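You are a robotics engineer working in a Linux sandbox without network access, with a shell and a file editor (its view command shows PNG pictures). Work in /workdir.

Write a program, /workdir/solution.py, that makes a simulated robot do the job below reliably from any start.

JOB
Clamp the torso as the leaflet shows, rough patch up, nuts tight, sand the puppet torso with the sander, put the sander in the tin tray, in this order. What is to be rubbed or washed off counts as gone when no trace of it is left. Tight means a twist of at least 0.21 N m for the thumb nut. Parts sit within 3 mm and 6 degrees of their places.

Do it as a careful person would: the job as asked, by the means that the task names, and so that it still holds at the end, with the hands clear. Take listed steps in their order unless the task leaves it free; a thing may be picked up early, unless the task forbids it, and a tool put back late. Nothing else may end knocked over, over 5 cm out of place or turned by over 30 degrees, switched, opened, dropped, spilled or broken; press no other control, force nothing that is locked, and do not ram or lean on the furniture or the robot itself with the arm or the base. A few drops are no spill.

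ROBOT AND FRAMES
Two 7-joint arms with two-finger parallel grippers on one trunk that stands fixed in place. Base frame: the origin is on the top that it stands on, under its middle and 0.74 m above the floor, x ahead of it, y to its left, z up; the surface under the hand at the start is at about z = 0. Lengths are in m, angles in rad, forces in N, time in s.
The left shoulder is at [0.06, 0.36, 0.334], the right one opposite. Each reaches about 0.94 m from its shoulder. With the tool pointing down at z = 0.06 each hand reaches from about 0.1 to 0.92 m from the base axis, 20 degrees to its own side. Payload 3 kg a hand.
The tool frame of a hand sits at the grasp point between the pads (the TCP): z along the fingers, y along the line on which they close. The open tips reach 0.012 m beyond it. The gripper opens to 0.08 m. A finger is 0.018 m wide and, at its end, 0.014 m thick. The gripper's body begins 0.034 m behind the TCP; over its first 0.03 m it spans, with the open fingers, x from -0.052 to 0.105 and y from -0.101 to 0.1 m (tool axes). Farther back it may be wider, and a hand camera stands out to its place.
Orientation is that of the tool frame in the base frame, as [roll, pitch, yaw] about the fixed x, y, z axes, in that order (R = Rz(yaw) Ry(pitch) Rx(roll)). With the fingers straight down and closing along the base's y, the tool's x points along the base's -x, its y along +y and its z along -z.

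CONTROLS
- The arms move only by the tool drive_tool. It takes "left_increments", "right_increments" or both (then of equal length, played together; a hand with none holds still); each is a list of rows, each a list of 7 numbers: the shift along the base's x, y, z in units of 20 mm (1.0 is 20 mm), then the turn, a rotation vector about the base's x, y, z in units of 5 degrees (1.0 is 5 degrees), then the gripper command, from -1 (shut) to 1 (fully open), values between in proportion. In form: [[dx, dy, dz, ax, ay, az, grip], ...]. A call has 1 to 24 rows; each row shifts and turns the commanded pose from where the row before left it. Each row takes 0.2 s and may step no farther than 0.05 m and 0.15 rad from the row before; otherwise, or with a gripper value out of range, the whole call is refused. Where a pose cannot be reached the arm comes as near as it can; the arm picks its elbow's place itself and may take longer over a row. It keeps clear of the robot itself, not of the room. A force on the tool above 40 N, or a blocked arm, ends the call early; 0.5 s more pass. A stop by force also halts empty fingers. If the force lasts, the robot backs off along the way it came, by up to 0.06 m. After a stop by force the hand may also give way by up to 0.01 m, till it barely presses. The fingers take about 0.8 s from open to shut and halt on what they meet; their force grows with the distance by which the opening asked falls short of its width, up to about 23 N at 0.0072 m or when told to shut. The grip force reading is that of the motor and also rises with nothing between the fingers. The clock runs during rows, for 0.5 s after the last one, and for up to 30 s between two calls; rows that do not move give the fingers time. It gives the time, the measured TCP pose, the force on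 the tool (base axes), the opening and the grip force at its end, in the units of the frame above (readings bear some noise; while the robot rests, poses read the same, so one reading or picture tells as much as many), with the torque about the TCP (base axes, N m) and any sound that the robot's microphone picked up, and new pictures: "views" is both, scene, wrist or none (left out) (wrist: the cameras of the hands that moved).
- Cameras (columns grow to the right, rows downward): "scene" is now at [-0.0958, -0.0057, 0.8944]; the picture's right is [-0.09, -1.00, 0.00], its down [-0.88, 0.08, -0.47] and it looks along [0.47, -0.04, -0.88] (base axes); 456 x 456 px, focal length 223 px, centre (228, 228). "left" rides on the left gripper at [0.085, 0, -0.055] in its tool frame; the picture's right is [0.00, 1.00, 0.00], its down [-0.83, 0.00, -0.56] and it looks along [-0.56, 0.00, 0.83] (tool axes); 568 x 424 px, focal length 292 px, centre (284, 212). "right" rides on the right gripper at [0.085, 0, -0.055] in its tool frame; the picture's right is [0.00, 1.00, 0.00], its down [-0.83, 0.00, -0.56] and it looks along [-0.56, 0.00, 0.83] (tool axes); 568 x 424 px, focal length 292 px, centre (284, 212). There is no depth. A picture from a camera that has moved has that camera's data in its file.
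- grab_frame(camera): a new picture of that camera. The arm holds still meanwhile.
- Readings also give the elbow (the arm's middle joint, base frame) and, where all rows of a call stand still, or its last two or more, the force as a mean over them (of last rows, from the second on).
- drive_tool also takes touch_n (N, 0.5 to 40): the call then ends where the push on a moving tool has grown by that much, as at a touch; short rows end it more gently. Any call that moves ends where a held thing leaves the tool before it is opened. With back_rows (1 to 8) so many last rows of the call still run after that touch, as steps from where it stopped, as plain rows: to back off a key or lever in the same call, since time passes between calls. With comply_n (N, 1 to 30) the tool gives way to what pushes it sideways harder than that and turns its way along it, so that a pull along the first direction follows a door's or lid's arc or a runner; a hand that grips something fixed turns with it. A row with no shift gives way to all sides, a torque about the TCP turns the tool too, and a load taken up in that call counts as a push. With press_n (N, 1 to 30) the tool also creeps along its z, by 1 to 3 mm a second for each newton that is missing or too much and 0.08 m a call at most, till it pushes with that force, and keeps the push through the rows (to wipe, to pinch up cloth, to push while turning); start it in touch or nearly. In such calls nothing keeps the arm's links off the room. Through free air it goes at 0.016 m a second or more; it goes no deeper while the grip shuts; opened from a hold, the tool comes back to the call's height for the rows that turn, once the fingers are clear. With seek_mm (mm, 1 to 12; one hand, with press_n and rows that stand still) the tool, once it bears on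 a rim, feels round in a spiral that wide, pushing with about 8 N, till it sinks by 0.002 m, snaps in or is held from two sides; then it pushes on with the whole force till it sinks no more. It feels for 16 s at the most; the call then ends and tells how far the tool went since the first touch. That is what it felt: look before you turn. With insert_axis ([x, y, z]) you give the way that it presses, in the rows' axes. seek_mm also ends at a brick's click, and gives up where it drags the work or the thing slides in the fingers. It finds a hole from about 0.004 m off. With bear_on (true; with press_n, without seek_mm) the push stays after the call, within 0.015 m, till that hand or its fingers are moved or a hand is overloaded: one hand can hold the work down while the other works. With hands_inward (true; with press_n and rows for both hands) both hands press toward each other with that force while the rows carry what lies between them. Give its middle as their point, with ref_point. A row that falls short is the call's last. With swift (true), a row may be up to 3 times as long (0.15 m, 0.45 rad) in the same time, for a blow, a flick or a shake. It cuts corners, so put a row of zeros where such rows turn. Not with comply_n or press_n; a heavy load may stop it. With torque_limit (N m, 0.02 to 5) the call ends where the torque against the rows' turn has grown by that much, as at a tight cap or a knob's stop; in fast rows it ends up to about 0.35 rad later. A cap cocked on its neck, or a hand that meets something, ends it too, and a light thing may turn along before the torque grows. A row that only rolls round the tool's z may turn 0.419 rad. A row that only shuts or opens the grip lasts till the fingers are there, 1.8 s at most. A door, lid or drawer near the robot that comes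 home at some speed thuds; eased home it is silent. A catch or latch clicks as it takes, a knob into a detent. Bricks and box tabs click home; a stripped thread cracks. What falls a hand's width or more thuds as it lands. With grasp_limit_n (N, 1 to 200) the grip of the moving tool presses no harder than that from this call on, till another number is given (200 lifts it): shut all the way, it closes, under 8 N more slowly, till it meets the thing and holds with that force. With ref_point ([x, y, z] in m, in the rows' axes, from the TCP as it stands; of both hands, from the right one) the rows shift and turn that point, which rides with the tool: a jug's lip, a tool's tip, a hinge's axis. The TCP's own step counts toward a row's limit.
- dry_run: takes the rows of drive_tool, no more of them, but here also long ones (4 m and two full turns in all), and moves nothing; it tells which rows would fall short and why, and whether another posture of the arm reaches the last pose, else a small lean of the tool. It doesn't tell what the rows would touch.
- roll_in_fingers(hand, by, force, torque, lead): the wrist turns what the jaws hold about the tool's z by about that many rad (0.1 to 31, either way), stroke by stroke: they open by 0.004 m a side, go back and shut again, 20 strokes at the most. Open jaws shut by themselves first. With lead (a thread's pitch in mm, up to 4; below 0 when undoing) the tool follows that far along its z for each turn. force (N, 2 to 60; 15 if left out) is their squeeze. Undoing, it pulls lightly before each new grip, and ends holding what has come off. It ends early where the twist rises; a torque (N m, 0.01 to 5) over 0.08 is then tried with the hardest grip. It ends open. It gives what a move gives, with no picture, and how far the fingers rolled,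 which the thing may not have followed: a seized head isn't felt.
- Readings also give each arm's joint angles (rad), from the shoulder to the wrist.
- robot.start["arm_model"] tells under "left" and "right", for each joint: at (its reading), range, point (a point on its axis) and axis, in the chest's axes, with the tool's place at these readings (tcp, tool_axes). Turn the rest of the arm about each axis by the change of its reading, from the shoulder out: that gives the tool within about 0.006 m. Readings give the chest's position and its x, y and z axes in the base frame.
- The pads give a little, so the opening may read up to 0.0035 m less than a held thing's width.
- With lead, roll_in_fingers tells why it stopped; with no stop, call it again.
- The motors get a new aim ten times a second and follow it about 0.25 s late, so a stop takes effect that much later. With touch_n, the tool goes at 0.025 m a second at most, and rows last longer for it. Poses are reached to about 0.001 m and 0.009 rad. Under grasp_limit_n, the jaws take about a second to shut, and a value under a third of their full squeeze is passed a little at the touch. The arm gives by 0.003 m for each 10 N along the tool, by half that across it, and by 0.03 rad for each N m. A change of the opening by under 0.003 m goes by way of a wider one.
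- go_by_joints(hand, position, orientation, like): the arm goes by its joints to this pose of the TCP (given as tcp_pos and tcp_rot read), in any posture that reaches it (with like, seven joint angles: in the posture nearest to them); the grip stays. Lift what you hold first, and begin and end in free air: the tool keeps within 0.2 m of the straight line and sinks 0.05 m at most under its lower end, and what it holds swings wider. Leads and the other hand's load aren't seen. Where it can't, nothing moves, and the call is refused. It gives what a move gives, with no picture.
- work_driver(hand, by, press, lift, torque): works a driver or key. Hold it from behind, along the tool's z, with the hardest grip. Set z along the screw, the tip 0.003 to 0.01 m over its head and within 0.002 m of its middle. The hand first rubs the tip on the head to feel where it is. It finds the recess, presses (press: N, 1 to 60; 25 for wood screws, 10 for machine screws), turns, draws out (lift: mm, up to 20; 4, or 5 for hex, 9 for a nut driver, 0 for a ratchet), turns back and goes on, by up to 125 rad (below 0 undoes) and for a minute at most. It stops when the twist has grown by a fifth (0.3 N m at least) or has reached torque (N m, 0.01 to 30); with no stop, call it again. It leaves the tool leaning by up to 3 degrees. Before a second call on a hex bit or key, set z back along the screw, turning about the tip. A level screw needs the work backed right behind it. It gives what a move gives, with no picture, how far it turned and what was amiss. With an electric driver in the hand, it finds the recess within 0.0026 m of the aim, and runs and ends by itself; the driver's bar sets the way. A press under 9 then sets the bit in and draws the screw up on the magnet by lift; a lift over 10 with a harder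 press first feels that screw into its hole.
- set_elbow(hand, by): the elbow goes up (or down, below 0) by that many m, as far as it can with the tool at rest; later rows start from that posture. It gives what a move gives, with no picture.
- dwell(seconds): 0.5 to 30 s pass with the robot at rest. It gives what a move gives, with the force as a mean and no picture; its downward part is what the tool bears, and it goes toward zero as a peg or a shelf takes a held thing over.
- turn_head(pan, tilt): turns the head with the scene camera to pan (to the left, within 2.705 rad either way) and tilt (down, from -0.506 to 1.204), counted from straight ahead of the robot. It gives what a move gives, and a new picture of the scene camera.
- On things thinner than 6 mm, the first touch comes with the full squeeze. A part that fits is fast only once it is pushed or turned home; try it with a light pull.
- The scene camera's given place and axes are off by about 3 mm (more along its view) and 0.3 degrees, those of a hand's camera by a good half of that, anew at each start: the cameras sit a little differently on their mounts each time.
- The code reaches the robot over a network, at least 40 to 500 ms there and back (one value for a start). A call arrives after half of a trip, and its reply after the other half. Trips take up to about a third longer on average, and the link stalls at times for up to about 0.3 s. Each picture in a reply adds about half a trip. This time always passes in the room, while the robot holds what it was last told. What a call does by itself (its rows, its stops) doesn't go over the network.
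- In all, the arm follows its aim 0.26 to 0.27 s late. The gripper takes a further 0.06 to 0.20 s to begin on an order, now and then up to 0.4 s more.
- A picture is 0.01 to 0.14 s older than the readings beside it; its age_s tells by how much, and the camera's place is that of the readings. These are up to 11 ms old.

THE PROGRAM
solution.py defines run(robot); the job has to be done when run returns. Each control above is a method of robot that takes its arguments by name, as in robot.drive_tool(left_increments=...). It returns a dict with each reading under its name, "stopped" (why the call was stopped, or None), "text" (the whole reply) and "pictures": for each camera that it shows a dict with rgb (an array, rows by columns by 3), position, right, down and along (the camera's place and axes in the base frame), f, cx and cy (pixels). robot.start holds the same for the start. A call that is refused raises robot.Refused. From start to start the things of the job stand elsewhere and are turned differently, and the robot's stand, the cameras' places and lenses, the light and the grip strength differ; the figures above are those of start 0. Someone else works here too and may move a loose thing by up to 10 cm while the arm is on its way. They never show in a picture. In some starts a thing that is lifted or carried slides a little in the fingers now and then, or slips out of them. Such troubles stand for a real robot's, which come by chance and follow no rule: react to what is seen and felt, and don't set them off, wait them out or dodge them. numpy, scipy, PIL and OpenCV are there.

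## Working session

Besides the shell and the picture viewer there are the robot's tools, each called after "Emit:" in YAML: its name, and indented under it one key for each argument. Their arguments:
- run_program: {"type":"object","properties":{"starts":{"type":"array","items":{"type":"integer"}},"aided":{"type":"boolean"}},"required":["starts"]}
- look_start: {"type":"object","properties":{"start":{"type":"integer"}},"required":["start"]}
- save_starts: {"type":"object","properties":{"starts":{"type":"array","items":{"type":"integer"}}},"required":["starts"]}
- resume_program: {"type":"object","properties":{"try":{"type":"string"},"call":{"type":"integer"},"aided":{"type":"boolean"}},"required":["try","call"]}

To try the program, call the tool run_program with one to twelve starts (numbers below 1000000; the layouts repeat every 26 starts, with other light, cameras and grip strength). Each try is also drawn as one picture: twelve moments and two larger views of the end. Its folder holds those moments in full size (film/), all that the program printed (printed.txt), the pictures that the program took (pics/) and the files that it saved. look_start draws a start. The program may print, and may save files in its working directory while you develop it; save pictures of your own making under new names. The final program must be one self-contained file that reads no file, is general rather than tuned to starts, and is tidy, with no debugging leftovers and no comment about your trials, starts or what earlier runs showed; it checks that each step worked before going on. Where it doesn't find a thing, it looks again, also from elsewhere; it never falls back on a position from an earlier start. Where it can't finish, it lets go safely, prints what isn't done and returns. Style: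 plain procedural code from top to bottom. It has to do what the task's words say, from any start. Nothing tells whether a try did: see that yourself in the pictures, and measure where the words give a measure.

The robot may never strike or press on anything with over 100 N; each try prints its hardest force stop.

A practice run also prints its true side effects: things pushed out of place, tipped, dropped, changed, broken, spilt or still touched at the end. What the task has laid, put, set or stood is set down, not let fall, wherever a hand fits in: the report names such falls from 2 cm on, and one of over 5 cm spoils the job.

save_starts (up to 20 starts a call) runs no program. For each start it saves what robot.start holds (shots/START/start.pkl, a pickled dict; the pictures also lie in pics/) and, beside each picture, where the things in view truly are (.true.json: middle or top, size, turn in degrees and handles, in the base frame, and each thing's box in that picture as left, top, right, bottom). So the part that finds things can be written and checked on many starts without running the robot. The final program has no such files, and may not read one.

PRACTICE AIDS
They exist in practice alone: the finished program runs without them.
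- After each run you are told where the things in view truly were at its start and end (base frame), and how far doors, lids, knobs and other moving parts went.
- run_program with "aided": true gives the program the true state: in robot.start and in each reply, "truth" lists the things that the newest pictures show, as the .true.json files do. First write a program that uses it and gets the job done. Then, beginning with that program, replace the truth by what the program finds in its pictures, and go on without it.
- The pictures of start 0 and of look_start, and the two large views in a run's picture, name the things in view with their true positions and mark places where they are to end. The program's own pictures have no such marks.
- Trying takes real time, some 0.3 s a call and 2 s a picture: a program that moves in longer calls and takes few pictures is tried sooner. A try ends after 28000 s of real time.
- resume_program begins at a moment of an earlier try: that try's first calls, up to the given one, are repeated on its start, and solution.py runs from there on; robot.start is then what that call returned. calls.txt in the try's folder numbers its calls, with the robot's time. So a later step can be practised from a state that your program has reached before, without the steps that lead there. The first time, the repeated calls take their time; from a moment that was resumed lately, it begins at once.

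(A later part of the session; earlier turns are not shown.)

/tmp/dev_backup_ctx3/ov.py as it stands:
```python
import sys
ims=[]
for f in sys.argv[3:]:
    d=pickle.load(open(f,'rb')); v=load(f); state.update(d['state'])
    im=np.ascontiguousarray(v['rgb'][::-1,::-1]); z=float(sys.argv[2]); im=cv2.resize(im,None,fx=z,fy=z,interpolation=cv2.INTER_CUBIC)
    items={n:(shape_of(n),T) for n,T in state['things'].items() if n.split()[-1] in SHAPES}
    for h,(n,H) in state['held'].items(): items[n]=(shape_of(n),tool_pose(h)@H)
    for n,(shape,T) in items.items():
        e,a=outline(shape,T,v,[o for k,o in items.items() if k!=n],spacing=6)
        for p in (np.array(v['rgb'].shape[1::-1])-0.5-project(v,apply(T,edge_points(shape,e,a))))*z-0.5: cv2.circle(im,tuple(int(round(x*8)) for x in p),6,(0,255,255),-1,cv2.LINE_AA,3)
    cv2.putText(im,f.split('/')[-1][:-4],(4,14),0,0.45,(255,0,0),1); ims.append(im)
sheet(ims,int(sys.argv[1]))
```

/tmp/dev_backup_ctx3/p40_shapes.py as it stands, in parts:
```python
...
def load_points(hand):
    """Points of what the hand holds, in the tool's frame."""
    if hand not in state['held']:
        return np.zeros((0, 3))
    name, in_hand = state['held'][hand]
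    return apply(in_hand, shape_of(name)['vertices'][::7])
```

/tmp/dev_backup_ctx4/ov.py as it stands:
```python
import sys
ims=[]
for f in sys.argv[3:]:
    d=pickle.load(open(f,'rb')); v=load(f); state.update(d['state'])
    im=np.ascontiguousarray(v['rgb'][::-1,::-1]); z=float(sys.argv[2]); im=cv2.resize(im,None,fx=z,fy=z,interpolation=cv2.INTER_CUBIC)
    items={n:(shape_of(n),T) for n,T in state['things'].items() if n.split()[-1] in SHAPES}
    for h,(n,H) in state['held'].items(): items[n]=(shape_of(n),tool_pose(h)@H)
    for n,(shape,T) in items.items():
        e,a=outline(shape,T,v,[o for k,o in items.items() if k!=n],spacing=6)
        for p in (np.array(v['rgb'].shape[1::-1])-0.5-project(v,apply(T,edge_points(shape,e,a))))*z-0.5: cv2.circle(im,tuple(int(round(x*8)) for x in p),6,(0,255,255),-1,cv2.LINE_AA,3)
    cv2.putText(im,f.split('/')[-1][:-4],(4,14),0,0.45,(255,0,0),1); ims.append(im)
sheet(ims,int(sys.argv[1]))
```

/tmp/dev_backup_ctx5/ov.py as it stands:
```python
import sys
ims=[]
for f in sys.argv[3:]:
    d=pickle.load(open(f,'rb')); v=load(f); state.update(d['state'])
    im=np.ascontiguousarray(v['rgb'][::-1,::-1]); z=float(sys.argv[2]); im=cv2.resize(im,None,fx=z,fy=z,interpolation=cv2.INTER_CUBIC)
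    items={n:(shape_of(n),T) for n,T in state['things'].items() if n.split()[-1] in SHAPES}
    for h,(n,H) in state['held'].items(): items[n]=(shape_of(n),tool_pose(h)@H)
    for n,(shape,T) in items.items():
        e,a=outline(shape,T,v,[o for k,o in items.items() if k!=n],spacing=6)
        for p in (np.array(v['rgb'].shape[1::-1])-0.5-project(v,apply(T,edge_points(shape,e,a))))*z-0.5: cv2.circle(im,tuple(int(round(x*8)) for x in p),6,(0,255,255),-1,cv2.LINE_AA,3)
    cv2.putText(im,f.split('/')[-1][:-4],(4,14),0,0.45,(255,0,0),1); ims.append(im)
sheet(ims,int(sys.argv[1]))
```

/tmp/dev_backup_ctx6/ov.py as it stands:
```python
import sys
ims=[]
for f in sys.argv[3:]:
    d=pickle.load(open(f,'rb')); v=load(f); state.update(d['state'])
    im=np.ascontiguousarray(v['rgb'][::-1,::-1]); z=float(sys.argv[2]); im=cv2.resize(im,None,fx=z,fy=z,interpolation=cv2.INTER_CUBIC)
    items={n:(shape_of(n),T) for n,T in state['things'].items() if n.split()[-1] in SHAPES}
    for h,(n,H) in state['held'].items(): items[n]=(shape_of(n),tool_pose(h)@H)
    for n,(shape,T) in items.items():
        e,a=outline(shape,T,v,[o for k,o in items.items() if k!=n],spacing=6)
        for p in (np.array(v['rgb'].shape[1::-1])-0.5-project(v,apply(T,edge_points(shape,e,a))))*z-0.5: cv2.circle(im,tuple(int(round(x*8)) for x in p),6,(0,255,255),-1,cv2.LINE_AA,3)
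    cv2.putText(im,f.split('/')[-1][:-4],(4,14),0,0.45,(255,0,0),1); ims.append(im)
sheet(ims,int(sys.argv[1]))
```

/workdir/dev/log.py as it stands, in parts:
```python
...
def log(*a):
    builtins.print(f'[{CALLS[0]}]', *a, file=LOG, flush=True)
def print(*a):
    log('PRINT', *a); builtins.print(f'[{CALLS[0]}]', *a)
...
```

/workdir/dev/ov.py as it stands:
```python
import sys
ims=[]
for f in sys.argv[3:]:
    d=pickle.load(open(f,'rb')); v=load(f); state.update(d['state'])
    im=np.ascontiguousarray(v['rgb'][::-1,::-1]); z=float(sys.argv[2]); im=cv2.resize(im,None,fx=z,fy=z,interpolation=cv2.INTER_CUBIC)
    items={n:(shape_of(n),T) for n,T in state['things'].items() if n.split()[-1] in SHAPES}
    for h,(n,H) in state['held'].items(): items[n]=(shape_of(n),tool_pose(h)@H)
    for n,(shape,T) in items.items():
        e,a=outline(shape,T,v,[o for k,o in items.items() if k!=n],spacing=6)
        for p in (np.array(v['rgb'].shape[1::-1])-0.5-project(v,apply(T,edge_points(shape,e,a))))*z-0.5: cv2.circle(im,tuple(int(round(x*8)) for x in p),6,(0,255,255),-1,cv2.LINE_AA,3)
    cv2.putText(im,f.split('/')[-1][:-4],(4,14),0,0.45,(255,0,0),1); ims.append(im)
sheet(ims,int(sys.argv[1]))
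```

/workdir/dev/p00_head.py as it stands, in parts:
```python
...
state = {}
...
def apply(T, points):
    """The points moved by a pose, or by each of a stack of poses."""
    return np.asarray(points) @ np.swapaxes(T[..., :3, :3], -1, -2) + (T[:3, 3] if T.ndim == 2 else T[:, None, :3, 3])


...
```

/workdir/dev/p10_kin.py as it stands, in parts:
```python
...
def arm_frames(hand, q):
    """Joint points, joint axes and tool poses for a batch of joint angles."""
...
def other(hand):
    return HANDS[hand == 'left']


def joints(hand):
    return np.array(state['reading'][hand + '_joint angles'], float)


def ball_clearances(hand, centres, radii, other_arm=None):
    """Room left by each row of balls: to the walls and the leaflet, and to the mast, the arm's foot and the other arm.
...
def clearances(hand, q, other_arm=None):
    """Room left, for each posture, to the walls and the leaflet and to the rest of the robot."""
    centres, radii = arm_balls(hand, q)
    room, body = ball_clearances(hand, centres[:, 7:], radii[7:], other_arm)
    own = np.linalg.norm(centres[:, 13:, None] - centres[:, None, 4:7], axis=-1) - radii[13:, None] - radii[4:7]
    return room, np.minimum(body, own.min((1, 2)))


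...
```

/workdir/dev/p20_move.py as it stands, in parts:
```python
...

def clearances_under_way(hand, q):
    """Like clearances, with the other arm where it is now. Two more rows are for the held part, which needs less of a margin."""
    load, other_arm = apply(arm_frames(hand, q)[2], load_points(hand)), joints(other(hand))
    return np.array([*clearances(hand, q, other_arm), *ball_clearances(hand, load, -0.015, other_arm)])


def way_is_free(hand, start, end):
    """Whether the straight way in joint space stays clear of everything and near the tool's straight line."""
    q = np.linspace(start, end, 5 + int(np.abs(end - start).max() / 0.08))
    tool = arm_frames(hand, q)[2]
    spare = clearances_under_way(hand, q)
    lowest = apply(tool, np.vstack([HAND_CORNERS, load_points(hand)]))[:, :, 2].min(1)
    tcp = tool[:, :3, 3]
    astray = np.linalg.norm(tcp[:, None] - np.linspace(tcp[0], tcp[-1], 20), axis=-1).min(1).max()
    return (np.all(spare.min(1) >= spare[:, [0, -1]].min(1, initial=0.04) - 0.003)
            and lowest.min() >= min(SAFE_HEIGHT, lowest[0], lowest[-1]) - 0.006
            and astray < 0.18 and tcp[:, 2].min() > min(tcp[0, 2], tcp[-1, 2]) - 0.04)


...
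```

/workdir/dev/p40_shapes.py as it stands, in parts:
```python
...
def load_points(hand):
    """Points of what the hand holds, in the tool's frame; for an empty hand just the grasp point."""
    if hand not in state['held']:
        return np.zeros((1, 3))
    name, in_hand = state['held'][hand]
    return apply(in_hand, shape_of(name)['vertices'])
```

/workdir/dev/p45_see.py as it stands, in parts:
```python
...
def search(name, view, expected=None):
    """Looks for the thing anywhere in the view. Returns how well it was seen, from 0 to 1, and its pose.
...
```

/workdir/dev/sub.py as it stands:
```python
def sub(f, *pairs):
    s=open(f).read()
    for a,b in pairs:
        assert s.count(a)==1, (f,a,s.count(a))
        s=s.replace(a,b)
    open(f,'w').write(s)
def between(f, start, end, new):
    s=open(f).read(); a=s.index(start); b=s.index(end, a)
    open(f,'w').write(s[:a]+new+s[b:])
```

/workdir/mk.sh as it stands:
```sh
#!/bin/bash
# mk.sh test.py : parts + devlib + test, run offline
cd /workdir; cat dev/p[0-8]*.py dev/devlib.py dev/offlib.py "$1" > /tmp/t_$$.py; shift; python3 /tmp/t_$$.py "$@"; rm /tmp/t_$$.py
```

```bash
cd /workdir && awk -F'[][]' '$2>=655 && $2<=735' runs/066_start211/log.txt | cut -c1-250; grep -c "could not get into place" runs/0[56]*/log.txt | grep -v ":0"; grep -c "could not be lined up" runs/0[56]*/log.txt | grep -v ":0"
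```

```text
[655]   drive r {'press_n': 3} [275.2 -85.3  95.9] F [0.5 2.  1.9] gap 40.9  
[656]   drive r  [272.9 -87.9 185.6] F [-0.2  0.5 -0.1] gap 40.2  
[659] v074 right
[659] load sander True 51 1.0 moved [ 0.1 -0.1  0. ] r[ 0.  0. -0.] err [-0.   0.8  0.1] yaw 171/-9.0 tilt 0/0
[659] rough_area 0.0 [([0.278, -0.059, 0.052], -99.0)]
[659] ===== put the sander in the tray t 1221.8 cpu 147
[659] best_grasp sander n=8 cost 2.8 right
[659] best_grasp sander n=8 cost 2.9 right
[659] best_grasp sander n=8 cost 2.9 right
[659] best_grasp sander n=8 cost 2.9 right
[659] best_grasp sander n=8 cost 2.9 right
[659] best_grasp sander n=8 cost 2.9 right
[659] best_grasp sander n=8 cost 2.9 right
[659] best_grasp sander n=8 cost 2.8 right
[663] v075 right
[663] load sander True 2 1.0 moved [-0.1 -0.6 -0.1] r[-0.3  0.   0. ] err [-0.8  0.1  0.9] yaw -125/55.0 tilt 0/0
[664]   go_by r  [261.8 150.5  45.6] F [-0.2 -0.2 -1.2] gap 40.6  
[665]   drive r {'touch_n': 3} [262.5 149.5  21.1] F [0.1 0.3 0.3] gap 40.6 stopped in row 10 (right hand): TOUCH 
[666]   drive r  [262.4 149.6  21. ] F [ 0.3 -0.2  0.3] gap 54.6  
[667]   drive r  [262.1 151.9 140.4] F [ 0.4 -0.9  0.2] gap 54.6  
[667] best_grasp sander n=8 cost 2.9 right
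[669]   drive r  [291.9 129.8 145.9] F [-0.3  0.  -0.3] gap 59.7  
[671] v076 right
[671]    lie [0. 0. 1.] 0.94 
[671]    lie [-0.  0. -1.] 0.57 
[671]    lie [0. 1. 0.] 0.47 
[671] search sander 0.94 [260.8 150.6   0. ] r[  -0.    -0.  -125.1] err [-0.2  0.6 -0.3] yaw -125/55.0 tilt 0/0
[672]   go_by r  [271.8 142.9  66.5] F [ 0.3  0.1 -0.2] gap 59.7  
[674] v077 right
[674]    lie [0. 0. 1.] 0.67 
[674]    lie [0. 0. 1.] 0.87 T
[674]    lie [-0.  0. -1.] 0.48 T
[674] search sander 0.87 [261.7 150.3   0.7] r[ 0.6  0.7 55.2] err [0.9 0.2 0.5] yaw 55/55.0 tilt 1/0
[675]   drive r {'touch_n': 6} [261.5 150.7  21.9] F [-0.2  0.1  0.1] gap 59.7  
[676]   go_by r  [261.7 150.5  21. ] F [0.4 0.6 0.1] gap 59.7  
[677]   drive r  [261.6 150.5  21.1] F [0.6 0.2 1.1] gap 40.3  
[678]   drive r  [292.2 129.3 141.7] F [-0.5  0.8  0.1] gap 40.3  
[680] v078 right
[680] load sander True 2 1.0 moved [-0.8 -0.4 -0. ] r[-0.2 -1.   0.2] err [-0.4  0.5 -0.5] yaw -125/55.0 tilt 1/0
[686] v079 right
[686] load sander True 51 1.0 moved [ 0.8  0.4 -1.6] r[ 0.1  1.7 -0.2] err [-0.4  1.   0.9] yaw 31/-149.0 tilt 2/1
[686] REFUSED go_by_joints it found no way there; nothing moved
[687] PRINT Setback in "put the sander in the tray": the right hand could not get into place
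[688]   drive r  [ 308.7 -413.6  144.7] F [ 0.6  0.7 -0.8] gap 40.3  
[688] best_grasp sander n=2 cost 0.5 right
[688] best_grasp sander n=2 cost 0.4 right
[688] best_grasp sander n=2 cost 0.5 right
[688] best_grasp sander n=2 cost 0.6 right
[688] best_grasp sander n=2 cost 0.5 right
[688] best_grasp sander n=2 cost 0.7 right
[688] best_grasp sander n=2 cost inf left
[688] best_grasp sander n=2 cost 1.1 right
[695] v080 right
[695] load sander True 2 0.97 moved [-0.7 -0.7  1.6] r[-0.1 -1.9  0.1] err [-0.1  0.7 -0.2] yaw -94/86.0 tilt 2/1
[696]   go_by r  [220.8 141.   45.8] F [-0.1  0.1 -1.3] gap 40.3  
[697]   drive r {'touch_n': 3} [221.2 140.5  21.7] F [0.8 0.  0.8] gap 40.3 stopped in row 10 (right hand): TOUCH 
[698]   drive r  [221.2 140.5  21.7] F [-0.2  0.3 -0.1] gap 54.7  
[699]   drive r  [219.3 140.3 138.9] F [-0.6 -0.3  0.1] gap 54.7  
[699] best_grasp sander n=8 cost 2.8 right
[702]   drive r  [258.8 138.7 146.3] F [ 0.  -0.1  0.4] gap 59.6  
[704] v081 right
[704]    lie [0. 0. 1.] 0.99 
[704]    lie [-0.  0. -1.] 0.5 
[704]    lie [1. 0. 0.] 0.5 
[704]    lie [0. 1. 0.] 0.63 
[704] search sander 0.99 [220.  141.2   0. ] r[ -0.   -0.  -94.2] err [-1.   1.2 -0.2] yaw -94/86.0 tilt 0/0
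[705]   go_by r  [233.9 140.4  66.5] F [ 0.  -0.1  0.2] gap 59.6  
[707] v082 right
[707]    lie [0. 0. 1.] 0.97 
[707]    lie [-0.  0. -1.] 0.45 
[707]    lie [1. 0. 0.] 0.42 
[707]    lie [0. 1. 0.] 0.55 
[707] search sander 0.97 [220.9 140.6   0. ] r[ -0.   -0.  -94.1] err [-0.1  0.6 -0.2] yaw -94/86.0 tilt 0/0
[708]   drive r {'touch_n': 6} [221.3 139.   21.2] F [-0.2 -0.6 -0.1] gap 59.6  
[709]   go_by r  [221.4 141.   21.6] F [ 0.1 -1.1 -0.7] gap 59.6  
[710]   drive r  [221.5 140.9  21.6] F [0.6 0.1 1.3] gap 40.4  
[711]   drive r  [258.6 136.7 142.2] F [-0.2 -0.6 -0.6] gap 40.4  
[713] v083 right
[713] load sander True 2 1.0 moved [ 0.9  0.7 -0.9] r[ 3.4 -0.1  1.1] err [-1.   0.3  0.1] yaw -94/86.0 tilt 3/0
[718] v084 right
[718] load sander True 2 1.0 moved [ 0.  -0.1  0.6] r[-3.4  0.  -1.1] err [-1.1  0.6  0.2] yaw -89/92.0 tilt 4/4
[719]   go_by r  [ 311.7 -416.4   49.8] F [ 1.  -0.6 -0.1] gap 40.4  UNLIKE [-0.2  0.1  0.   2.9 -0.2  0.4 -0.1] [-0.2 -0.3 -0.   3.  -0.   0.8 -0.2]
[720]   drive r {'touch_n': 3} [ 312.6 -414.9   25.3] F [0.6 0.5 1.7] gap 40.4 stopped in row 11 (right hand): TOUCH 
[721]   drive r  [ 312.6 -414.9   25.3] F [-0.4  0.5  0.4] gap 54.6  
[722]   drive r  [ 311.8 -414.5  139.3] F [-0.2  0.4  0.4] gap 54.6  
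[724] v085 right
[724]    lie [0. 0. 1.] 0.85 
[724]    lie [-0.  0. -1.] 0.61 
[724]    lie [1. 0. 0.] 0.61 
[724]    lie [0. 1. 0.] 0.63 
[724] search sander 0.85 [ 317.1 -414.5    4. ] r[  0.    0.  -89.9] err [ 5.1  0.5 -0.3] yaw -90/90.0 tilt 0/0
[724] ===== check the torso again t 1349.3 cpu 191
[728] v086 right
[728] refit_jig [0.96, 0.96] [278.4 -54.4   0. ] r[ -0.   -0.  -99.5]
[728] centred 0.97 [ 4.3 -0.3 51.6] r[0.1 0.1 0.2] err [-0.6  0.4 -0.4] yaw -99/-99.0 tilt 0/0
[728] ===== take the hands clear t 1355.9 cpu 192
[732] PRINT The torso is clamped and sanded, and the sander is in the tray.
runs/066_start211/log.txt:1
```

Emit:
run_program:
  starts: [211,207,209,205]
  aided: true

```text
start 211: the program ran to its end; ended at 1082 s after 618 calls; force stops 1, the hardest at 40 N; side effects: none; picture: runs/071_start211/film.png
truly, at the start (base frame, m): waist cradle middle [0.183, 0.121, 0.017], turned 30.0 degrees; puppet torso middle [0.342, 0.308, 0.023], turned -79.0 degrees; clamp bar middle [0.108, -0.203, 0.013], turned -123.0 degrees; thumb nut middle [0.134, -0.124, 0.009], turned 1.0 degrees; sander middle [0.342, -0.258, 0.016], turned -27.0 degrees; jig tray top [0.31, -0.416, 0.004], turned -60.0 degrees; leaflet middle [0.554, -0.13, 0.133], turned -99.0 degrees; torso rest middle [0.435, 0.186, 0.014], turned -99.0 degrees; tin tray middle [0.31, -0.416, 0.009], turned -60.0 degrees
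truly, at the end (base frame, m): waist cradle middle [0.286, -0.01, 0.035], turned -100.0 degrees; puppet torso middle [0.278, -0.059, 0.052], turned -99.0 degrees; clamp bar middle [0.286, -0.01, 0.065], turned 81.0 degrees; thumb nut middle [0.245, -0.004, 0.086], turned -36.0 degrees; thumb nut middle [0.328, -0.017, 0.086], turned -31.0 degrees; sander middle [0.309, -0.416, 0.02], turned 31.0 degrees; jig tray top [0.31, -0.416, 0.004], turned -60.0 degrees
[618] The torso is clamped and sanded, and the sander is in the tray.

start 207: the program ran to its end; ended at 1092 s after 554 calls; force stops 0; side effects: none; picture: runs/071_start207/film.png
truly, at the start (base frame, m): waist cradle middle [0.084, -0.126, 0.017], turned -138.0 degrees; puppet torso middle [0.074, 0.166, 0.023], turned -65.0 degrees; clamp bar middle [0.337, -0.483, 0.013], turned 53.0 degrees; thumb nut middle [0.328, -0.248, 0.009], turned 113.0 degrees; thumb nut middle [0.182, -0.249, 0.009], turned 36.0 degrees; sander middle [0.407, -0.242, 0.016], turned 31.0 degrees; jig tray top [0.549, -0.39, 0.004], turned -70.0 degrees; leaflet middle [0.534, 0.05, 0.133], turned -54.0 degrees; tin tray middle [0.549, -0.39, 0.009], turned -70.0 degrees
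truly, at the end (base frame, m): waist cradle middle [0.26, -0.055, 0.035], turned 126.0 degrees; puppet torso middle [0.289, -0.095, 0.052], turned -55.0 degrees; clamp bar middle [0.26, -0.055, 0.065], turned 126.0 degrees; thumb nut middle [0.294, -0.03, 0.086], turned 92.0 degrees; thumb nut middle [0.225, -0.079, 0.086], turned 4.0 degrees; sander middle [0.551, -0.39, 0.02], turned -11.0 degrees; jig tray top [0.549, -0.389, 0.004], turned -70.0 degrees
[64] Setback in "put the cradle on the studs": the right arm found no way to the cradle
[64] Setback in "put the cradle on the studs": the right arm found no way to the cradle
[73] Setback in "put the cradle on the studs": the left arm found no way to the cradle
[551] The torso is clamped and sanded, and the sander is in the tray.

start 209: the program ran to its end; ended at 1317 s after 627 calls; force stops 1, the hardest at 40 N; side effects: none; picture: runs/071_start209/film.png
truly, at the start (base frame, m): waist cradle middle [0.078, -0.103, 0.017], turned 142.0 degrees; puppet torso middle [0.116, 0.12, 0.03], turned 175.0 degrees; clamp bar middle [0.354, -0.278, 0.013], turned 0.0 degrees; thumb nut middle [0.193, -0.181, 0.009], turned 114.0 degrees; thumb nut middle [0.119, -0.211, 0.009], turned 118.0 degrees; sander middle [0.255, -0.432, 0.016], turned -114.0 degrees; jig tray top [0.548, -0.288, 0.004], turned -68.0 degrees; leaflet middle [0.534, 0.05, 0.133], turned -54.0 degrees; tin tray middle [0.548, -0.288, 0.009], turned -68.0 degrees
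truly, at the end (base frame, m): waist cradle middle [0.26, -0.055, 0.035], turned -55.0 degrees; puppet torso middle [0.289, -0.095, 0.052], turned -54.0 degrees; clamp bar middle [0.26, -0.055, 0.065], turned -54.0 degrees; thumb nut middle [0.294, -0.03, 0.086], turned -89.0 degrees; thumb nut middle [0.225, -0.079, 0.086], turned 58.0 degrees; sander middle [0.549, -0.289, 0.02], turned 172.0 degrees; jig tray top [0.548, -0.288, 0.004], turned -68.0 degrees
[150] Setback in "put the bar over the torso": the bar slipped out of the fingers
[626] The torso is clamped and sanded, and the sander is in the tray.

start 205: the program ran to its end; ended at 1223 s after 596 calls; force stops 2, the hardest at 40 N; side effects: none; picture: runs/071_start205/film.png
truly, at the start (base frame, m): waist cradle middle [0.155, 0.06, 0.017], turned 126.0 degrees; puppet torso middle [0.158, 0.177, 0.028], turned 17.0 degrees; clamp bar middle [0.285, -0.311, 0.013], turned -42.0 degrees; thumb nut middle [0.375, -0.251, 0.009], turned 122.0 degrees; thumb nut middle [0.347, -0.435, 0.009], turned -36.0 degrees; sander middle [0.158, -0.175, 0.016], turned -80.0 degrees; jig tray top [0.598, -0.297, 0.004], turned -31.0 degrees; leaflet middle [0.551, 0.029, 0.133], turned -55.0 degrees; tin tray middle [0.598, -0.297, 0.009], turned -31.0 degrees
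truly, at the end (base frame, m): waist cradle middle [0.259, -0.055, 0.035], turned 125.0 degrees; puppet torso middle [0.289, -0.095, 0.052], turned -54.0 degrees; clamp bar middle [0.26, -0.055, 0.065], turned -54.0 degrees; thumb nut middle [0.294, -0.03, 0.086], turned 127.0 degrees; thumb nut middle [0.225, -0.079, 0.086], turned 123.0 degrees; sander middle [0.597, -0.296, 0.02], turned 28.0 degrees; jig tray top [0.598, -0.297, 0.004], turned -31.0 degrees
[595] The torso is clamped and sanded, and the sander is in the tray.
```

```bash
cd /workdir; awk -F'[][]' '$2>=20 && $2<=125' runs/071_start207/log.txt | cut -c1-250; grep -n "NEAR\|SWING\|HIGH\|passed its" runs/071_*/log.txt | cut -c1-220; grep -h "REFUSED" runs/0[567]*/log.txt | sed 's/^\[[0-9]*\]//' | sort | uniq -c
```

```text
[22] v004 left
[25] v005 left
[28]   go_by l  [307.1 -49.6 184.7] F [ 0.   0.  -0.3] gap 80.0  UNLIKE [ 0.5  0.   0.5  2.5  0.4  0.6 -0.8] [ 0.2  0.   0.8  2.5  0.3  0.6 -0.8]
[33] v006 left
[33] calibrate left 0.91 jig [286.7 -91.6   0. ] r[  0.    0.  -54.3] cam [-0.7 -1.2 -0.5] r[-0.1  0.1  0.1]
[36]   drive l  [  92.1 -114.5  147.2] F [-0.5  0.3 -0.8] gap 45.0  
[38] v007 left
[38] search cradle 1.0 [  85.  -126.5    0. ] r[  -0.    -0.  -137.7] err [ 1.  -0.5  0. ] yaw -138/-138.0 tilt 0/0
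[39]   go_by l  [  89.  -125.    67.4] F [0.2 0.2 0.2] gap 45.0  UNLIKE [ 0.5  0.6  0.8  2.4 -1.   0.4 -1.8] [ 0.2  0.3  1.2  2.5 -0.6  0.4 -2.1]
[41] v008 left
[42]   drive l  [  91.8 -117.2  138.3] F [-0.9  0.   1.1] gap 45.0  
[48] v009 left
[48]    lie [0. 0. 1.] 1.0 
[48]    lie [-0.  0. -1.] 0.79 
[48]    lie [1. 0. 0.] 0.52 
[48] search cradle 1.0 [  -2.6 -170.6    0. ] r[  -0.    -0.  -135.2] 
[48] best_grasp cradle n=4 cost inf left
[48] best_grasp cradle n=2500 cost 4.4 right
[58] v010 right
[61] v011 right
[64] v012 right
[64] calibrate right 0.81 jig [285.  -91.1   0. ] r[  0.    0.  -54.3] cam [-1.2 -2.4 -1.2] r[-0.   0.1  0. ]
[64] PRINT Setback in "put the cradle on the studs": the right arm found no way to the cradle
[64] best_grasp cradle n=4 cost inf left
[64] best_grasp cradle n=2500 cost 4.4 right
[64] PRINT Setback in "put the cradle on the studs": the right arm found no way to the cradle
[64] best_grasp cradle n=4 cost inf left
[64] best_grasp cradle n=2500 cost 5.7 left
[72] REFUSED go_by_joints it found no way there; nothing moved
[73] REFUSED go_by_joints it found no way there; nothing moved
[73] PRINT Setback in "put the cradle on the studs": the left arm found no way to the cradle
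[73] best_grasp cradle n=4 cost inf left
[73] best_grasp cradle n=2500 cost 5.7 right
[79] REFUSED go_by_joints it found no way there; nothing moved
[86]   drive r  [   1.7 -165.6  145.5] F [ 0.6 -0.2  0.7] gap 44.9  
[88] v013 right
[88]    lie [0. 0. 1.] 1.0 
[88]    lie [-0.  0. -1.] 0.85 
[88]    lie [1. 0. 0.] 0.41 
[88] search cradle 1.0 [  -4.1 -170.4    0. ] r[  -0.    -0.  -135.1] err [-1.1  0.6  0. ] yaw -135/-135.0 tilt 0/0
[89]   go_by r  [ -10.3 -160.9   65.6] F [-0.2  0.5  0.2] gap 44.9  UNLIKE [ 1.   0.1  0.5  2.9 -2.5 -0.1 -1.5] [ 1.4 -0.2  0.2  2.9 -2.7 -0.4 -1.1]
[91] v014 right
[91]    lie [0. 0. 1.] 0.97 
[91]    lie [-0.  0. -1.] 0.75 
[91] search cradle 0.97 [  -4.  -170.4    0. ] r[  -0.    -0.  -135.1] err [-1.   0.6  0. ] yaw -135/-135.0 tilt 0/0
[92]   drive r {'touch_n': 6} [ -16.  -158.7   20.5] F [-0.1  0.7 -0.3] gap 44.9  
[93]   go_by r  [ -16.  -158.8   20.6] F [-0.2 -0.5 -0.3] gap 44.9  
[94]   drive r  [ -15.9 -158.4   20.6] F [-0.8 -1.2  0.6] gap 25.6  
[95]   drive r  [  -0.9 -165.6  138.6] F [-0.2 -0.5 -0.2] gap 25.6  
[97] v015 right
[97] load cradle True 2 0.99 moved [ 0.1 -0.7 -1.3] r[ 0.7 -0.3  0.5] err [-0.9  0.6  0.1] yaw -137/-137.0 tilt 4/4
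[97] best_grasp cradle n=4 cost 0.2 right
[97] best_grasp cradle n=4 cost 0.8 right
[97] best_grasp cradle n=4 cost 0.7 right
[97] best_grasp cradle n=4 cost 0.3 right
[97] best_grasp cradle n=4 cost 0.7 right
[97] best_grasp cradle n=4 cost 0.6 right
[97] best_grasp cradle n=4 cost 0.3 right
[97] best_grasp cradle n=4 cost 0.2 right
[113] v016 right
[113] load cradle True 2 0.99 moved [0.2 1.2 0.1] r[ 0.  -0.2 -0.3] err [-1.4 -0.2  0.7] yaw -65/-65.0 tilt 0/0
[114]   go_by r  [ 478.4 -302.9   44.4] F [ 0.   0.8 -0.6] gap 25.6  
[115]   drive r {'touch_n': 3} [ 479.6 -303.    19.7] F [ 0.  -0.1  0.1] gap 25.6 stopped in row 11 (right hand): TOUCH 
[116]   drive r  [ 478.7 -302.7   19.4] F [-0.8 -0.3 -0.1] gap 40.1  
[117]   drive r  [ 479.4 -303.3  140.2] F [ 0.4 -0.1 -0.4] gap 40.1  
[117] best_grasp cradle n=4 cost 0.2 right
[121]   drive r  [ 460.9 -310.1  160.9] F [-0.2 -1.   0.2] gap 44.0  
[123] v017 right
[123]    lie [0. 0. 1.] 0.98 
[123]    lie [-0.  0. -1.] 0.73 
[123] search cradle 0.98 [ 494.  -295.2    0. ] r[  0.    0.  -65.2] err [-1.  -0.2  0. ] yaw -65/-65.0 tilt 0/0
[124]   go_by r  [ 461.6 -310.1   81.1] F [ 0.3  0.5 -0.3] gap 44.0  
runs/071_start205/log.txt:201:[216] NEAR left drive_tool 19
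runs/071_start205/log.txt:203:[217] NEAR left go_by_joints 20
runs/071_start205/log.txt:205:[218] NEAR left drive_tool 20
runs/071_start205/log.txt:416:[433]   drive r {'torque_limit': 0.7} [294.8 -34.1  94.8] F [0.3 0.5 0.7] gap 30.8 tq 0.02 grip 25.1 [135.0, 126.0] stopped in row 3 (right hand): the force on the tool passed its limit at 4
runs/071_start205/log.txt:424:[441]   drive r {'torque_limit': 0.7} [291.1 -31.8  94.2] F [-1.2 -0.1 -0.1] gap 31.0 tq 0.02 grip 24.6 [129.0, 126.0] stopped in row 8 (right hand): the force on the tool passed its limit a
runs/071_start209/log.txt:458:[493]   drive r  [294.5 -31.9  95.5] F [1.7 1.2 0.6] gap 30.7 stopped in row 1 (right hand): the force on the tool passed its limit at 40 N (the readings are from after the stop) 
runs/071_start211/log.txt:290:[316]   drive r {'torque_limit': 0.7} [244.7  -3.8  95.4] F [-0.2 -0.8 -0.4] gap 30.6 tq 0.1 grip 23.2 [-31.0] stopped in row 4 (right hand): the force on the tool passed its limit at 40 N (
runs/071_start211/log.txt:566:[604] SWING right [  9.9  -4.5 -11.9   0.1   1.3  -4.6  -4.5] [ 21.8   1.2 -19.6  28.   25.7  -3.4 -13.6] 114
     15  REFUSED go_by_joints it found no way there; nothing moved
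```

```bash
cd /workdir && python3 - <<'E'
exec(open('dev/sub.py').read())
sub('dev/p40_shapes.py',
('''    """Points of what the hand holds, in the tool's frame; for an empty hand just the grasp point."""
    if hand not in state['held']:
        return np.zeros((1, 3))''','''    """Points of what the hand holds, in the tool's frame."""
    if hand not in state['held']:
        return np.zeros((0, 3))'''))
between('dev/p20_move.py','def clearances_under_way','def way_is_free','''def clearances_under_way(hand, q):
    """Like clearances, with the other arm where it is now. A held part adds two rows; it needs less of a margin."""
    other_arm = joints(other(hand))
    rows = clearances(hand, q, other_arm)
    if hand in state['held']:
        rows += ball_clearances(hand, apply(arm_frames(hand, q)[2], load_points(hand)), -0.015, other_arm)
    return np.array(rows)


''')
E
sed -n '/^def clearances_under_way/,/^def plan_way/p' dev/p20_move.py; awk -F'[][]' '$2>=205 && $2<=222 || $2>=360 && $2<=470' runs/071_start205/log.txt | cut -c1-170;  awk -F'[][]' '$2>=596 && $2<=610' runs/071_start211/log.txt | cut -c1-200
```

```text
def clearances_under_way(hand, q):
    """Like clearances, with the other arm where it is now. A held part adds two rows; it needs less of a margin."""
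    other_arm = joints(other(hand))
    rows = clearances(hand, q, other_arm)
    if hand in state['held']:
        rows += ball_clearances(hand, apply(arm_frames(hand, q)[2], load_points(hand)), -0.015, other_arm)
    return np.array(rows)


def way_is_free(hand, start, end):
    """Whether the straight way in joint space stays clear of everything and near the tool's straight line."""
    q = np.linspace(start, end, 5 + int(np.abs(end - start).max() / 0.08))
    tool = arm_frames(hand, q)[2]
    spare = clearances_under_way(hand, q)
    lowest = apply(tool, np.vstack([HAND_CORNERS, load_points(hand)]))[:, :, 2].min(1)
    tcp = tool[:, :3, 3]
    astray = np.linalg.norm(tcp[:, None] - np.linspace(tcp[0], tcp[-1], 20), axis=-1).min(1).max()
    return (np.all(spare.min(1) >= spare[:, [0, -1]].min(1, initial=0.04) - 0.003)
            and lowest.min() >= min(SAFE_HEIGHT, lowest[0], lowest[-1]) - 0.006
            and astray < 0.18 and tcp[:, 2].min() > min(tcp[0, 2], tcp[-1, 2]) - 0.04)


def plan_way(hand, end):
[207] v040 left
[207]    lie [0. 0. 1.] 0.97 
[207]    lie [-0.  0. -1.] 0.67 
[207]    lie [1. 0. 0.] 0.61 
[207] search first nut 0.97 [ 441.2 -125.2    0. ] r[  0.    0.  140.4] 
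[207] best_grasp first nut n=6 cost 4.0 left
[210]   drive l  [ 441.3 -125.2  138.8] F [ 0.1  1.1 -0.3] gap 48.6  
[212] v041 left
[212]    lie [0. 0. 1.] 1.0 
[212]    lie [1. 0. 0.] 0.46 
[212] search first nut 1.0 [ 440.2 -125.7    0. ] r[ 0.   0.  25.9] err [-0.8  0.3 -0.5] yaw 26/176.0 tilt 0/0
[213]   go_by l  [ 440.3 -125.6   59.1] F [-0.7  0.2  0. ] gap 48.6  
[215] v042 left
[215]    lie [0. 0. 1.] 0.99 
[215]    lie [1. 0. 0.] 0.48 
[215] search first nut 0.99 [ 439.6 -126.     0. ] r[  0.    0.  146.4] err [-1.4 -0.  -0.5] yaw 146/176.0 tilt 0/0
[216] NEAR left drive_tool 19
[216]   drive l {'touch_n': 6} [ 440.8 -125.3   13.4] F [0.3 0.6 0.3] gap 48.6  
[217] NEAR left go_by_joints 20
[217]   go_by l  [ 439.7 -125.3   13.3] F [0.1 0.4 0.7] gap 48.6  
[218] NEAR left drive_tool 20
[218]   drive l  [ 439.7 -125.3   13.3] F [ 0.4  1.3 -0.4] gap 31.0  
[219]   drive l  [ 439.4 -126.2  133.2] F [0.3 0.5 0. ] gap 31.0  
[221] v043 left
[221] load first nut True 15 0.95 moved [0. 0. 0.] r[ 0. -0.  0.] err [-1.   0.5  0.3] yaw 147/177.0 tilt 0/0
[360]   drive r {'press_n': 5, 'seek_mm': 3} [294.1 -30.3  99.8] F [-0.5  0.   0. ] gap 31.0 stopped in row 4 (right hand): it sank and bears again, or is held from two s
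[361]   drive r {'press_n': 3, 'torque_limit': 0.15} [293.8 -30.7  99.5] F [-0.4 -1.9  2.9] gap 31.0 tq 0.03 grip 24.8 [85.0, 126.0]  
[362]   drive r  [293.8 -30.6  98.6] F [-0.6  0.1  0.6] gap 44.7  
[363]   drive r  [293.8 -30.3 157.4] F [0.5 0.  0.3] gap 44.7  
[365]   drive r  [293.8 -31.8 144.9] F [ 0.1 -0.3 -0.7] gap 47.9  
[367] v055 right
[367] refit_jig [0.71, 0.67] [286.8 -93.4   0. ] r[  0.    0.  -54.9]
[368]   go_by r  [295.4 -33.  119.8] F [-0.8  0.1  0.1] gap 47.9  
[369]   drive r {'touch_n': 4} [295.8 -32.9  94.7] F [-0.6 -0.2 -0.2] gap 47.9  
[370]   go_by r  [295.8 -32.9  94.6] F [ 0.4  0.  -0.9] gap 47.9  
[371]   drive r  [295.3 -33.3  94.5] F [ 0.7  1.4 -0.5] gap 31.1  
[372]   drive r {'torque_limit': 0.25} [291.2 -28.8  94.1] F [-14.   16.3  -0.4] gap 31.1 tq 0.04 grip 25.0 [-68.0, 126.0]  
[373]   drive r  [291.2 -28.7  94. ] F [-0.1 -1.1 -0.6] gap 47.9  
[374]   drive r  [295.7 -32.7  94.9] F [-0.1 -0.4 -0.3] gap 47.9  
[375]   drive r  [295.2 -33.   94.8] F [-2.1 -2.1 -0.6] gap 31.1  
[376]   drive r {'torque_limit': 0.25} [291.2 -28.6  94. ] F [-14.8  13.5   1. ] gap 31.1 tq 0.02 grip 25.1 [137.0, 126.0]  
[377]   drive r  [291.2 -28.6  93.9] F [0.3 0.4 1. ] gap 48.1  
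[378]   drive r  [295.8 -32.5  95.1] F [ 0.2 -0.4  0.1] gap 48.1  
[379]   drive r  [295.3 -32.8  95. ] F [-3.3 -0.5  0.3] gap 31.0  
[380]   drive r {'torque_limit': 0.25} [291.2 -28.8  94.2] F [-14.3  13.5   0.2] gap 31.0 tq 0.0 grip 25.2 [-18.0, 126.0]  
[381]   drive r  [291.2 -28.7  94.2] F [0.3 1.  0.2] gap 48.4  
[382]   drive r  [295.9 -33.6  94.6] F [ 0.6 -0.5  0.4] gap 48.4  
[383]   drive r  [295.7 -33.7  94.7] F [-0.7 -3.7  1.1] gap 31.1  
[384]   drive r {'torque_limit': 0.25} [290.7 -28.1  94.1] F [-15.8  16.7  -0.5] gap 31.1 tq 0.07 grip 24.4 [-172.0, 126.0]  
[385]   drive r  [290.7 -28.   94.1] F [ 0.  -0.8  0.4] gap 48.2  
[386]   drive r  [295.5 -32.9  94.4] F [-0.2  0.8  0. ] gap 48.2  
[387]   drive r  [295.4 -33.3  94.6] F [-1.4 -0.8 -0.1] gap 31.0  
[388]   drive r {'torque_limit': 0.25} [293.3 -29.9  94.2] F [-8.5  8.3  0.2] gap 30.5 tq 0.01 grip 24.6 [23.0, 126.0]  
[389]   drive r  [293.3 -29.8  94.1] F [-0.3 -0.6 -0.2] gap 47.9  
[390]   drive r  [295.5 -32.5  95. ] F [-0.4  0.6  0.3] gap 47.9  
[391]   drive r  [295.1 -32.8  94.8] F [-2.5  0.5  1.4] gap 30.7  
[392]   drive r {'torque_limit': 0.25} [291.8 -28.9  94. ] F [-13.2  12.6  -0.4] gap 30.7 tq 0.05 grip 25.3 [-133.0, 126.0]  
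[393]   drive r  [291.8 -28.9  93.9] F [ 0.6 -0.5  0.3] gap 47.6  
[394]   drive r  [295.9 -32.7  94.7] F [ 0.7 -0.5  0.1] gap 47.6  
[395]   drive r  [295.2 -33.1  94.4] F [-3.8  1.4 -0.5] gap 30.3  
[396]   drive r {'torque_limit': 0.25} [291.8 -29.   93.9] F [-11.5  13.9   0.5] gap 30.3 tq 0.04 grip 24.8 [70.0, 126.0]  
[397]   drive r  [291.8 -28.9  93.8] F [0.1 0.4 0.6] gap 47.8  
[398]   drive r  [295.5 -32.9  95.1] F [ 0.2 -0.4  0. ] gap 47.8  
[399]   drive r  [295.3 -33.1  95.1] F [-1.8 -1.2  0.2] gap 30.9  
[400]   drive r {'torque_limit': 0.25} [292.2 -29.2  94.6] F [-13.5  11.9  -0.9] gap 30.8 tq 0.02 grip 25.0 [-91.0, 126.0]  
[401]   drive r  [292.2 -29.2  94.5] F [-0.4  0.2  0.9] gap 48.1  
[402]   drive r  [295.5 -33.2  95.3] F [ 0.3  0.2 -0.1] gap 48.1  
[403]   drive r  [295.5 -33.3  95.3] F [-0.5  0.4  0. ] gap 30.8  
[404]   drive r {'torque_limit': 0.25} [291.5 -28.7  94.7] F [-12.2  12.5   0. ] gap 30.7 tq 0.0 grip 24.8 [112.0, 126.0]  
[405]   drive r  [291.5 -28.6  94.7] F [-0.7 -0.7 -0.2] gap 47.9  
[406]   drive r  [295.7 -32.8  95.1] F [-0.4 -0.4  0.8] gap 47.9  
[407]   drive r  [295.3 -33.1  94.9] F [-1.6 -2.   1.2] gap 31.0  
[408]   drive r {'torque_limit': 0.25} [291.6 -29.1  94.5] F [-13.1  11.7  -0.6] gap 31.0 tq 0.04 grip 24.9 [-44.0, 126.0]  
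[409]   drive r  [291.6 -29.1  94.5] F [0.  0.3 0.5] gap 48.0  
[410]   drive r  [295.7 -32.7  94.5] F [ 0.   0.5 -0.1] gap 48.0  
[411]   drive r  [295.2 -33.   94.5] F [-0.2  0.5  0.6] gap 31.3  
[412]   drive r {'torque_limit': 0.25} [292.2 -29.2  94.1] F [-10.8  12.2   1. ] gap 31.2 tq 0.02 grip 24.5 [156.0, 126.0]  
[413]   drive r  [292.2 -29.2  94. ] F [-0.3 -0.4 -1.1] gap 48.5  
[414]   drive r  [296.3 -33.3  95.2] F [ 0.5 -0.4  0.5] gap 48.5  
[415]   drive r  [295.3 -33.5  94.6] F [-1.6 -0.5  0.2] gap 30.9  
[416]   drive r {'torque_limit': 0.25} [291.9 -29.1  94.3] F [-13.5  13.4   0.2] gap 30.9 tq 0.01 grip 24.9 [0.0, 126.0]  
[417]   drive r  [291.9 -29.1  94.3] F [-0.7  0.   0.1] gap 47.9  
[418]   drive r  [295.6 -32.7  94.4] F [-0.7  0.7 -1.1] gap 47.9  
[419]   drive r  [295.2 -33.   94.7] F [-0.5 -1.4  1. ] gap 30.9  
[420]   drive r {'torque_limit': 0.25} [292.  -29.1  94.4] F [-10.7  13.6  -0.1] gap 30.9 tq 0.07 grip 24.9 [-158.0, 126.0]  
[421]   drive r  [292.  -29.1  94.3] F [-0.4  0.   0. ] gap 48.2  
[422]   drive r  [295.8 -32.5  94.9] F [-0.4 -0.3  0.6] gap 48.2  
[423]   drive r  [295.3 -32.8  94.8] F [-2.1 -1.8  1.1] gap 31.0  
[424]   drive r {'torque_limit': 0.25} [292.4 -32.2  94.4] F [1.7 0.8 0.5] gap 31.1 tq 0.11 grip 24.2 [134.0, 126.0] stopped in row 6 (right hand): the torque grew by the
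[425]   drive r  [292.2 -33.3  94.3] F [0.1 0.1 0.1] gap 47.9  
[426]   drive r  [291.8 -32.9  94.2] F [-0.8 -0.1  0.7] gap 47.9  
[427]   go_by r  [295.8 -32.4  94.5] F [-1.1  0.2  0. ] gap 47.9  
[428]   drive r  [295.3 -32.9  94.4] F [2.2 1.  0.3] gap 31.0  
[429]   drive r {'torque_limit': 0.25} [295.2 -33.6  94.6] F [ 0.9 -2.4  2. ] gap 31.1 tq 0.08 grip 25.1 [135.0, 126.0] stopped in row 2 (right hand): the torque grew by 
[430]   drive r  [295.2 -33.6  94.5] F [-0.3 -0.6 -0.2] gap 48.1  
[431]   drive r  [295.2 -33.5  94.5] F [ 0.  -0.9  0.3] gap 48.1  
[432]   drive r  [295.3 -33.5  94.5] F [ 0.4 -1.   2.5] gap 31.2  
[433]   drive r {'torque_limit': 0.7} [294.8 -34.1  94.8] F [0.3 0.5 0.7] gap 30.8 tq 0.02 grip 25.1 [135.0, 126.0] stopped in row 3 (right hand): the force on the tool p
[434]   drive r  [294.8 -34.1  94.8] F [-0.3  0.3  0.5] gap 47.9  
[435]   drive r  [294.8 -34.   94.7] F [ 1.1 -0.4 -0.8] gap 47.9  
[436]   drive r  [295.6 -33.3  94.8] F [3.5 1.3 0.2] gap 31.3  
[437]   drive r {'torque_limit': 0.7} [295.9 -31.5  95.5] F [0.7 6.2 1.9] gap 31.1 tq 0.1 grip 24.8 [132.0, 126.0]  
[438]   drive r  [295.9 -31.5  95.4] F [-0.4  0.3  0.3] gap 47.6  
[439]   drive r  [294.6 -33.8  94.1] F [-0.6  0.5  0.2] gap 47.6  
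[440]   drive r  [295.4 -33.6  94.7] F [ 3.6  0.4 -0.4] gap 31.1  
[441]   drive r {'torque_limit': 0.7} [291.1 -31.8  94.2] F [-1.2 -0.1 -0.1] gap 31.0 tq 0.02 grip 24.6 [129.0, 126.0] stopped in row 8 (right hand): the force on the too
[442]   drive r  [291.1 -31.8  94.1] F [-0.2 -1.   0.1] gap 47.7  
[443]   drive r  [290.9 -31.7  94.2] F [ 0.9 -0.3 -0.2] gap 47.7  
[444]   go_by r  [295.6 -33.2  95.4] F [-0.4  0.3  0.8] gap 47.7  
[445]   drive r  [295.4 -33.2  95.3] F [ 0.4 -0.8 -0.2] gap 30.9  
[446]   drive r {'torque_limit': 0.7} [295.9 -32.   95.7] F [2.2 1.8 1.3] gap 31.2 tq 0.2 grip 24.7 [129.0, 126.0]  
[447]   drive r  [295.8 -33.   94.6] F [ 0.1 -0.7 -0.5] gap 47.9  
[448]   drive r  [295.8 -32.4  94.7] F [ 0.7  0.2 -0.3] gap 47.9  
[449]   drive r  [295.2 -32.8  94.4] F [-1.3  0.8 -0.1] gap 31.0  
[450]   drive r {'torque_limit': 0.7} [295.6 -31.7  95.2] F [-0.2  3.5  1.8] gap 31.0 tq 0.14 grip 24.9 [128.0, 126.0]  
[451]   drive r  [295.6 -33.1  95. ] F [ 0.2  0.1 -0.1] gap 48.1  
[452]   drive r  [295.9 -33.1  94.7] F [ 0.1 -0.8 -0.1] gap 48.1  
[453]   drive r  [295.5 -33.5  94.5] F [-1.5 -1.1  0.4] gap 30.9  
[454]   drive r {'torque_limit': 0.7} [296.  -31.8  96.4] F [-0.1  2.2  0.1] gap 31.1 tq 0.1 grip 24.7 [127.0, 126.0]  
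[455]   drive r  [295.8 -32.2  95.2] F [-0.2 -0.1  0.1] gap 47.7  
[456]   drive r  [295.5 -32.8 139.7] F [0.2 0.7 0. ] gap 47.7  
[458] v056 right
[458] refit_jig [0.91, 0.91] [286.  -92.3   0. ] r[  0.    0.  -54.3]
[458] check second nut True 0.91 0.91 [-44.6  42.   77.8] r[  0.   0. -31.] err [ 0.1 -1.6  0.3] yaw -85/127.0 tilt 0/0
[458] ===== retighten the first nut t 952.0 cpu 67
[466]   drive l  [225.8 -80.  144.6] F [-0.2 -0.1 -0.4] gap 48.1  
[468] v057 left
[468] refit_jig [0.56, 0.93] [285.5 -90.5   0. ] r[  0.    0.  -54.4]
[469]   go_by l  [225.4 -78.4 120.1] F [-0.3 -0.1 -0.3] gap 48.1  
[470]   drive l {'touch_n': 4} [225.3 -78.1  94.9] F [ 1.1  0.1 -0.1] gap 48.1  
[600] v073 right
[600] load sander True 51 0.97 moved [ 0.6  0.8 -1.4] r[-0.1  1.9 -0.1] err [-0.7  0.9  0.9] yaw 31/31.0 tilt 2/1
[601]   go_by r  [ 309.9 -415.5   49.1] F [ 0.2 -0.2 -0.4] gap 40.3  UNLIKE [ 1.2  0.5 -0.8  2.8  2.4  0.  -0.9] [ 0.2 -0.1 -0.   2.8  2.4 -0.4 -1.2]
[602]   drive r {'touch_n': 3} [ 309.  -416.3   26.2] F [-0.5  0.3  0.1] gap 40.3 stopped in row 10 (right hand): TOUCH 
[603]   drive r  [ 309.  -416.3   26.2] F [-0.1  0.4  0.7] gap 54.7  
[604] SWING right [  9.9  -4.5 -11.9   0.1   1.3  -4.6  -4.5] [ 21.8   1.2 -19.6  28.   25.7  -3.4 -13.6] 114
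[604]   drive r  [ 309.3 -414.   137.4] F [0.7 0.8 1.2] gap 54.7  
[606] v074 right
[606] search sander 0.82 [ 307.9 -413.9    4. ] r[ 0.   0.  31.2] err [-1.1  2.1 -0.3] yaw 31/31.0 tilt 0/0
[606] ===== check the torso again t 1064.8 cpu 81
```

```bash
cd /workdir && cat > /tmp/side.py <<'E'
import re,sys,glob,numpy as np
rows=[]
for d in sorted(sum((glob.glob(f'runs/{n}_start*') for n in sys.argv[1:]),[])):
    try: L=open(d+'/log.txt').read().split('\n')
    except OSError: continue
    cur=None
    for l in L:
        if '=====' in l: cur=None
        m=re.search(r'refit_jig \[(\S+), (\S+)\]',l)
        if m: share=max(float(m[1]),float(m[2])); cur=None
        m=re.search(r"'torque_limit': (0\.\d+)\} \[(.*?)\] F \[(.*?)\]",l)
        if m and m[1]!='0.15':
            if cur is None: cur=dict(d=d,at=l[:6],share=share,F=[],n=0,stops=0); rows.append(cur)
            if m[1]=='0.25' and 'stopped' not in l: cur['F'].append(np.hypot(*[float(x) for x in m[3].split()][:2]))
            if m[1]=='0.7': cur['n']+=1; cur['stops']+='passed its' in l
R=[r for r in rows if len(r['F'])>4]
F=np.array([np.mean(r['F']) for r in R]); S=np.array([r['share'] for r in R])
print(len(R),np.percentile(F,[10,50,75,90,97,100]).round(1),np.percentile(S,[0,3,10,50]))
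for lo,hi in ((0,3),(3,6),(6,9),(9,30)):
    k=[r for r,f in zip(R,F) if lo<=f<hi]; print(lo,hi,len(k),'strokes',sum(r['n'] for r in k),'stops',sum(r['stops'] for r in k))
for r,f in zip(R,F):
    if f>9: print(r['d'],r['at'],r['share'],round(f,1),r['stops'])
E
python3 /tmp/side.py 059 060 063 064 066 071; ./mk.sh dev/ov.py 2 1.3 runs/071_start205/v055.pkl runs/071_start205/v056.pkl
```

```text
Traceback (most recent call last):
  File "/tmp/side.py", line 13, in <module>
    if cur is None: cur=dict(d=d,at=l[:6],share=share,F=[],n=0,stops=0); rows.append(cur)
                                                ^^^^^
NameError: name 'share' is not defined
```

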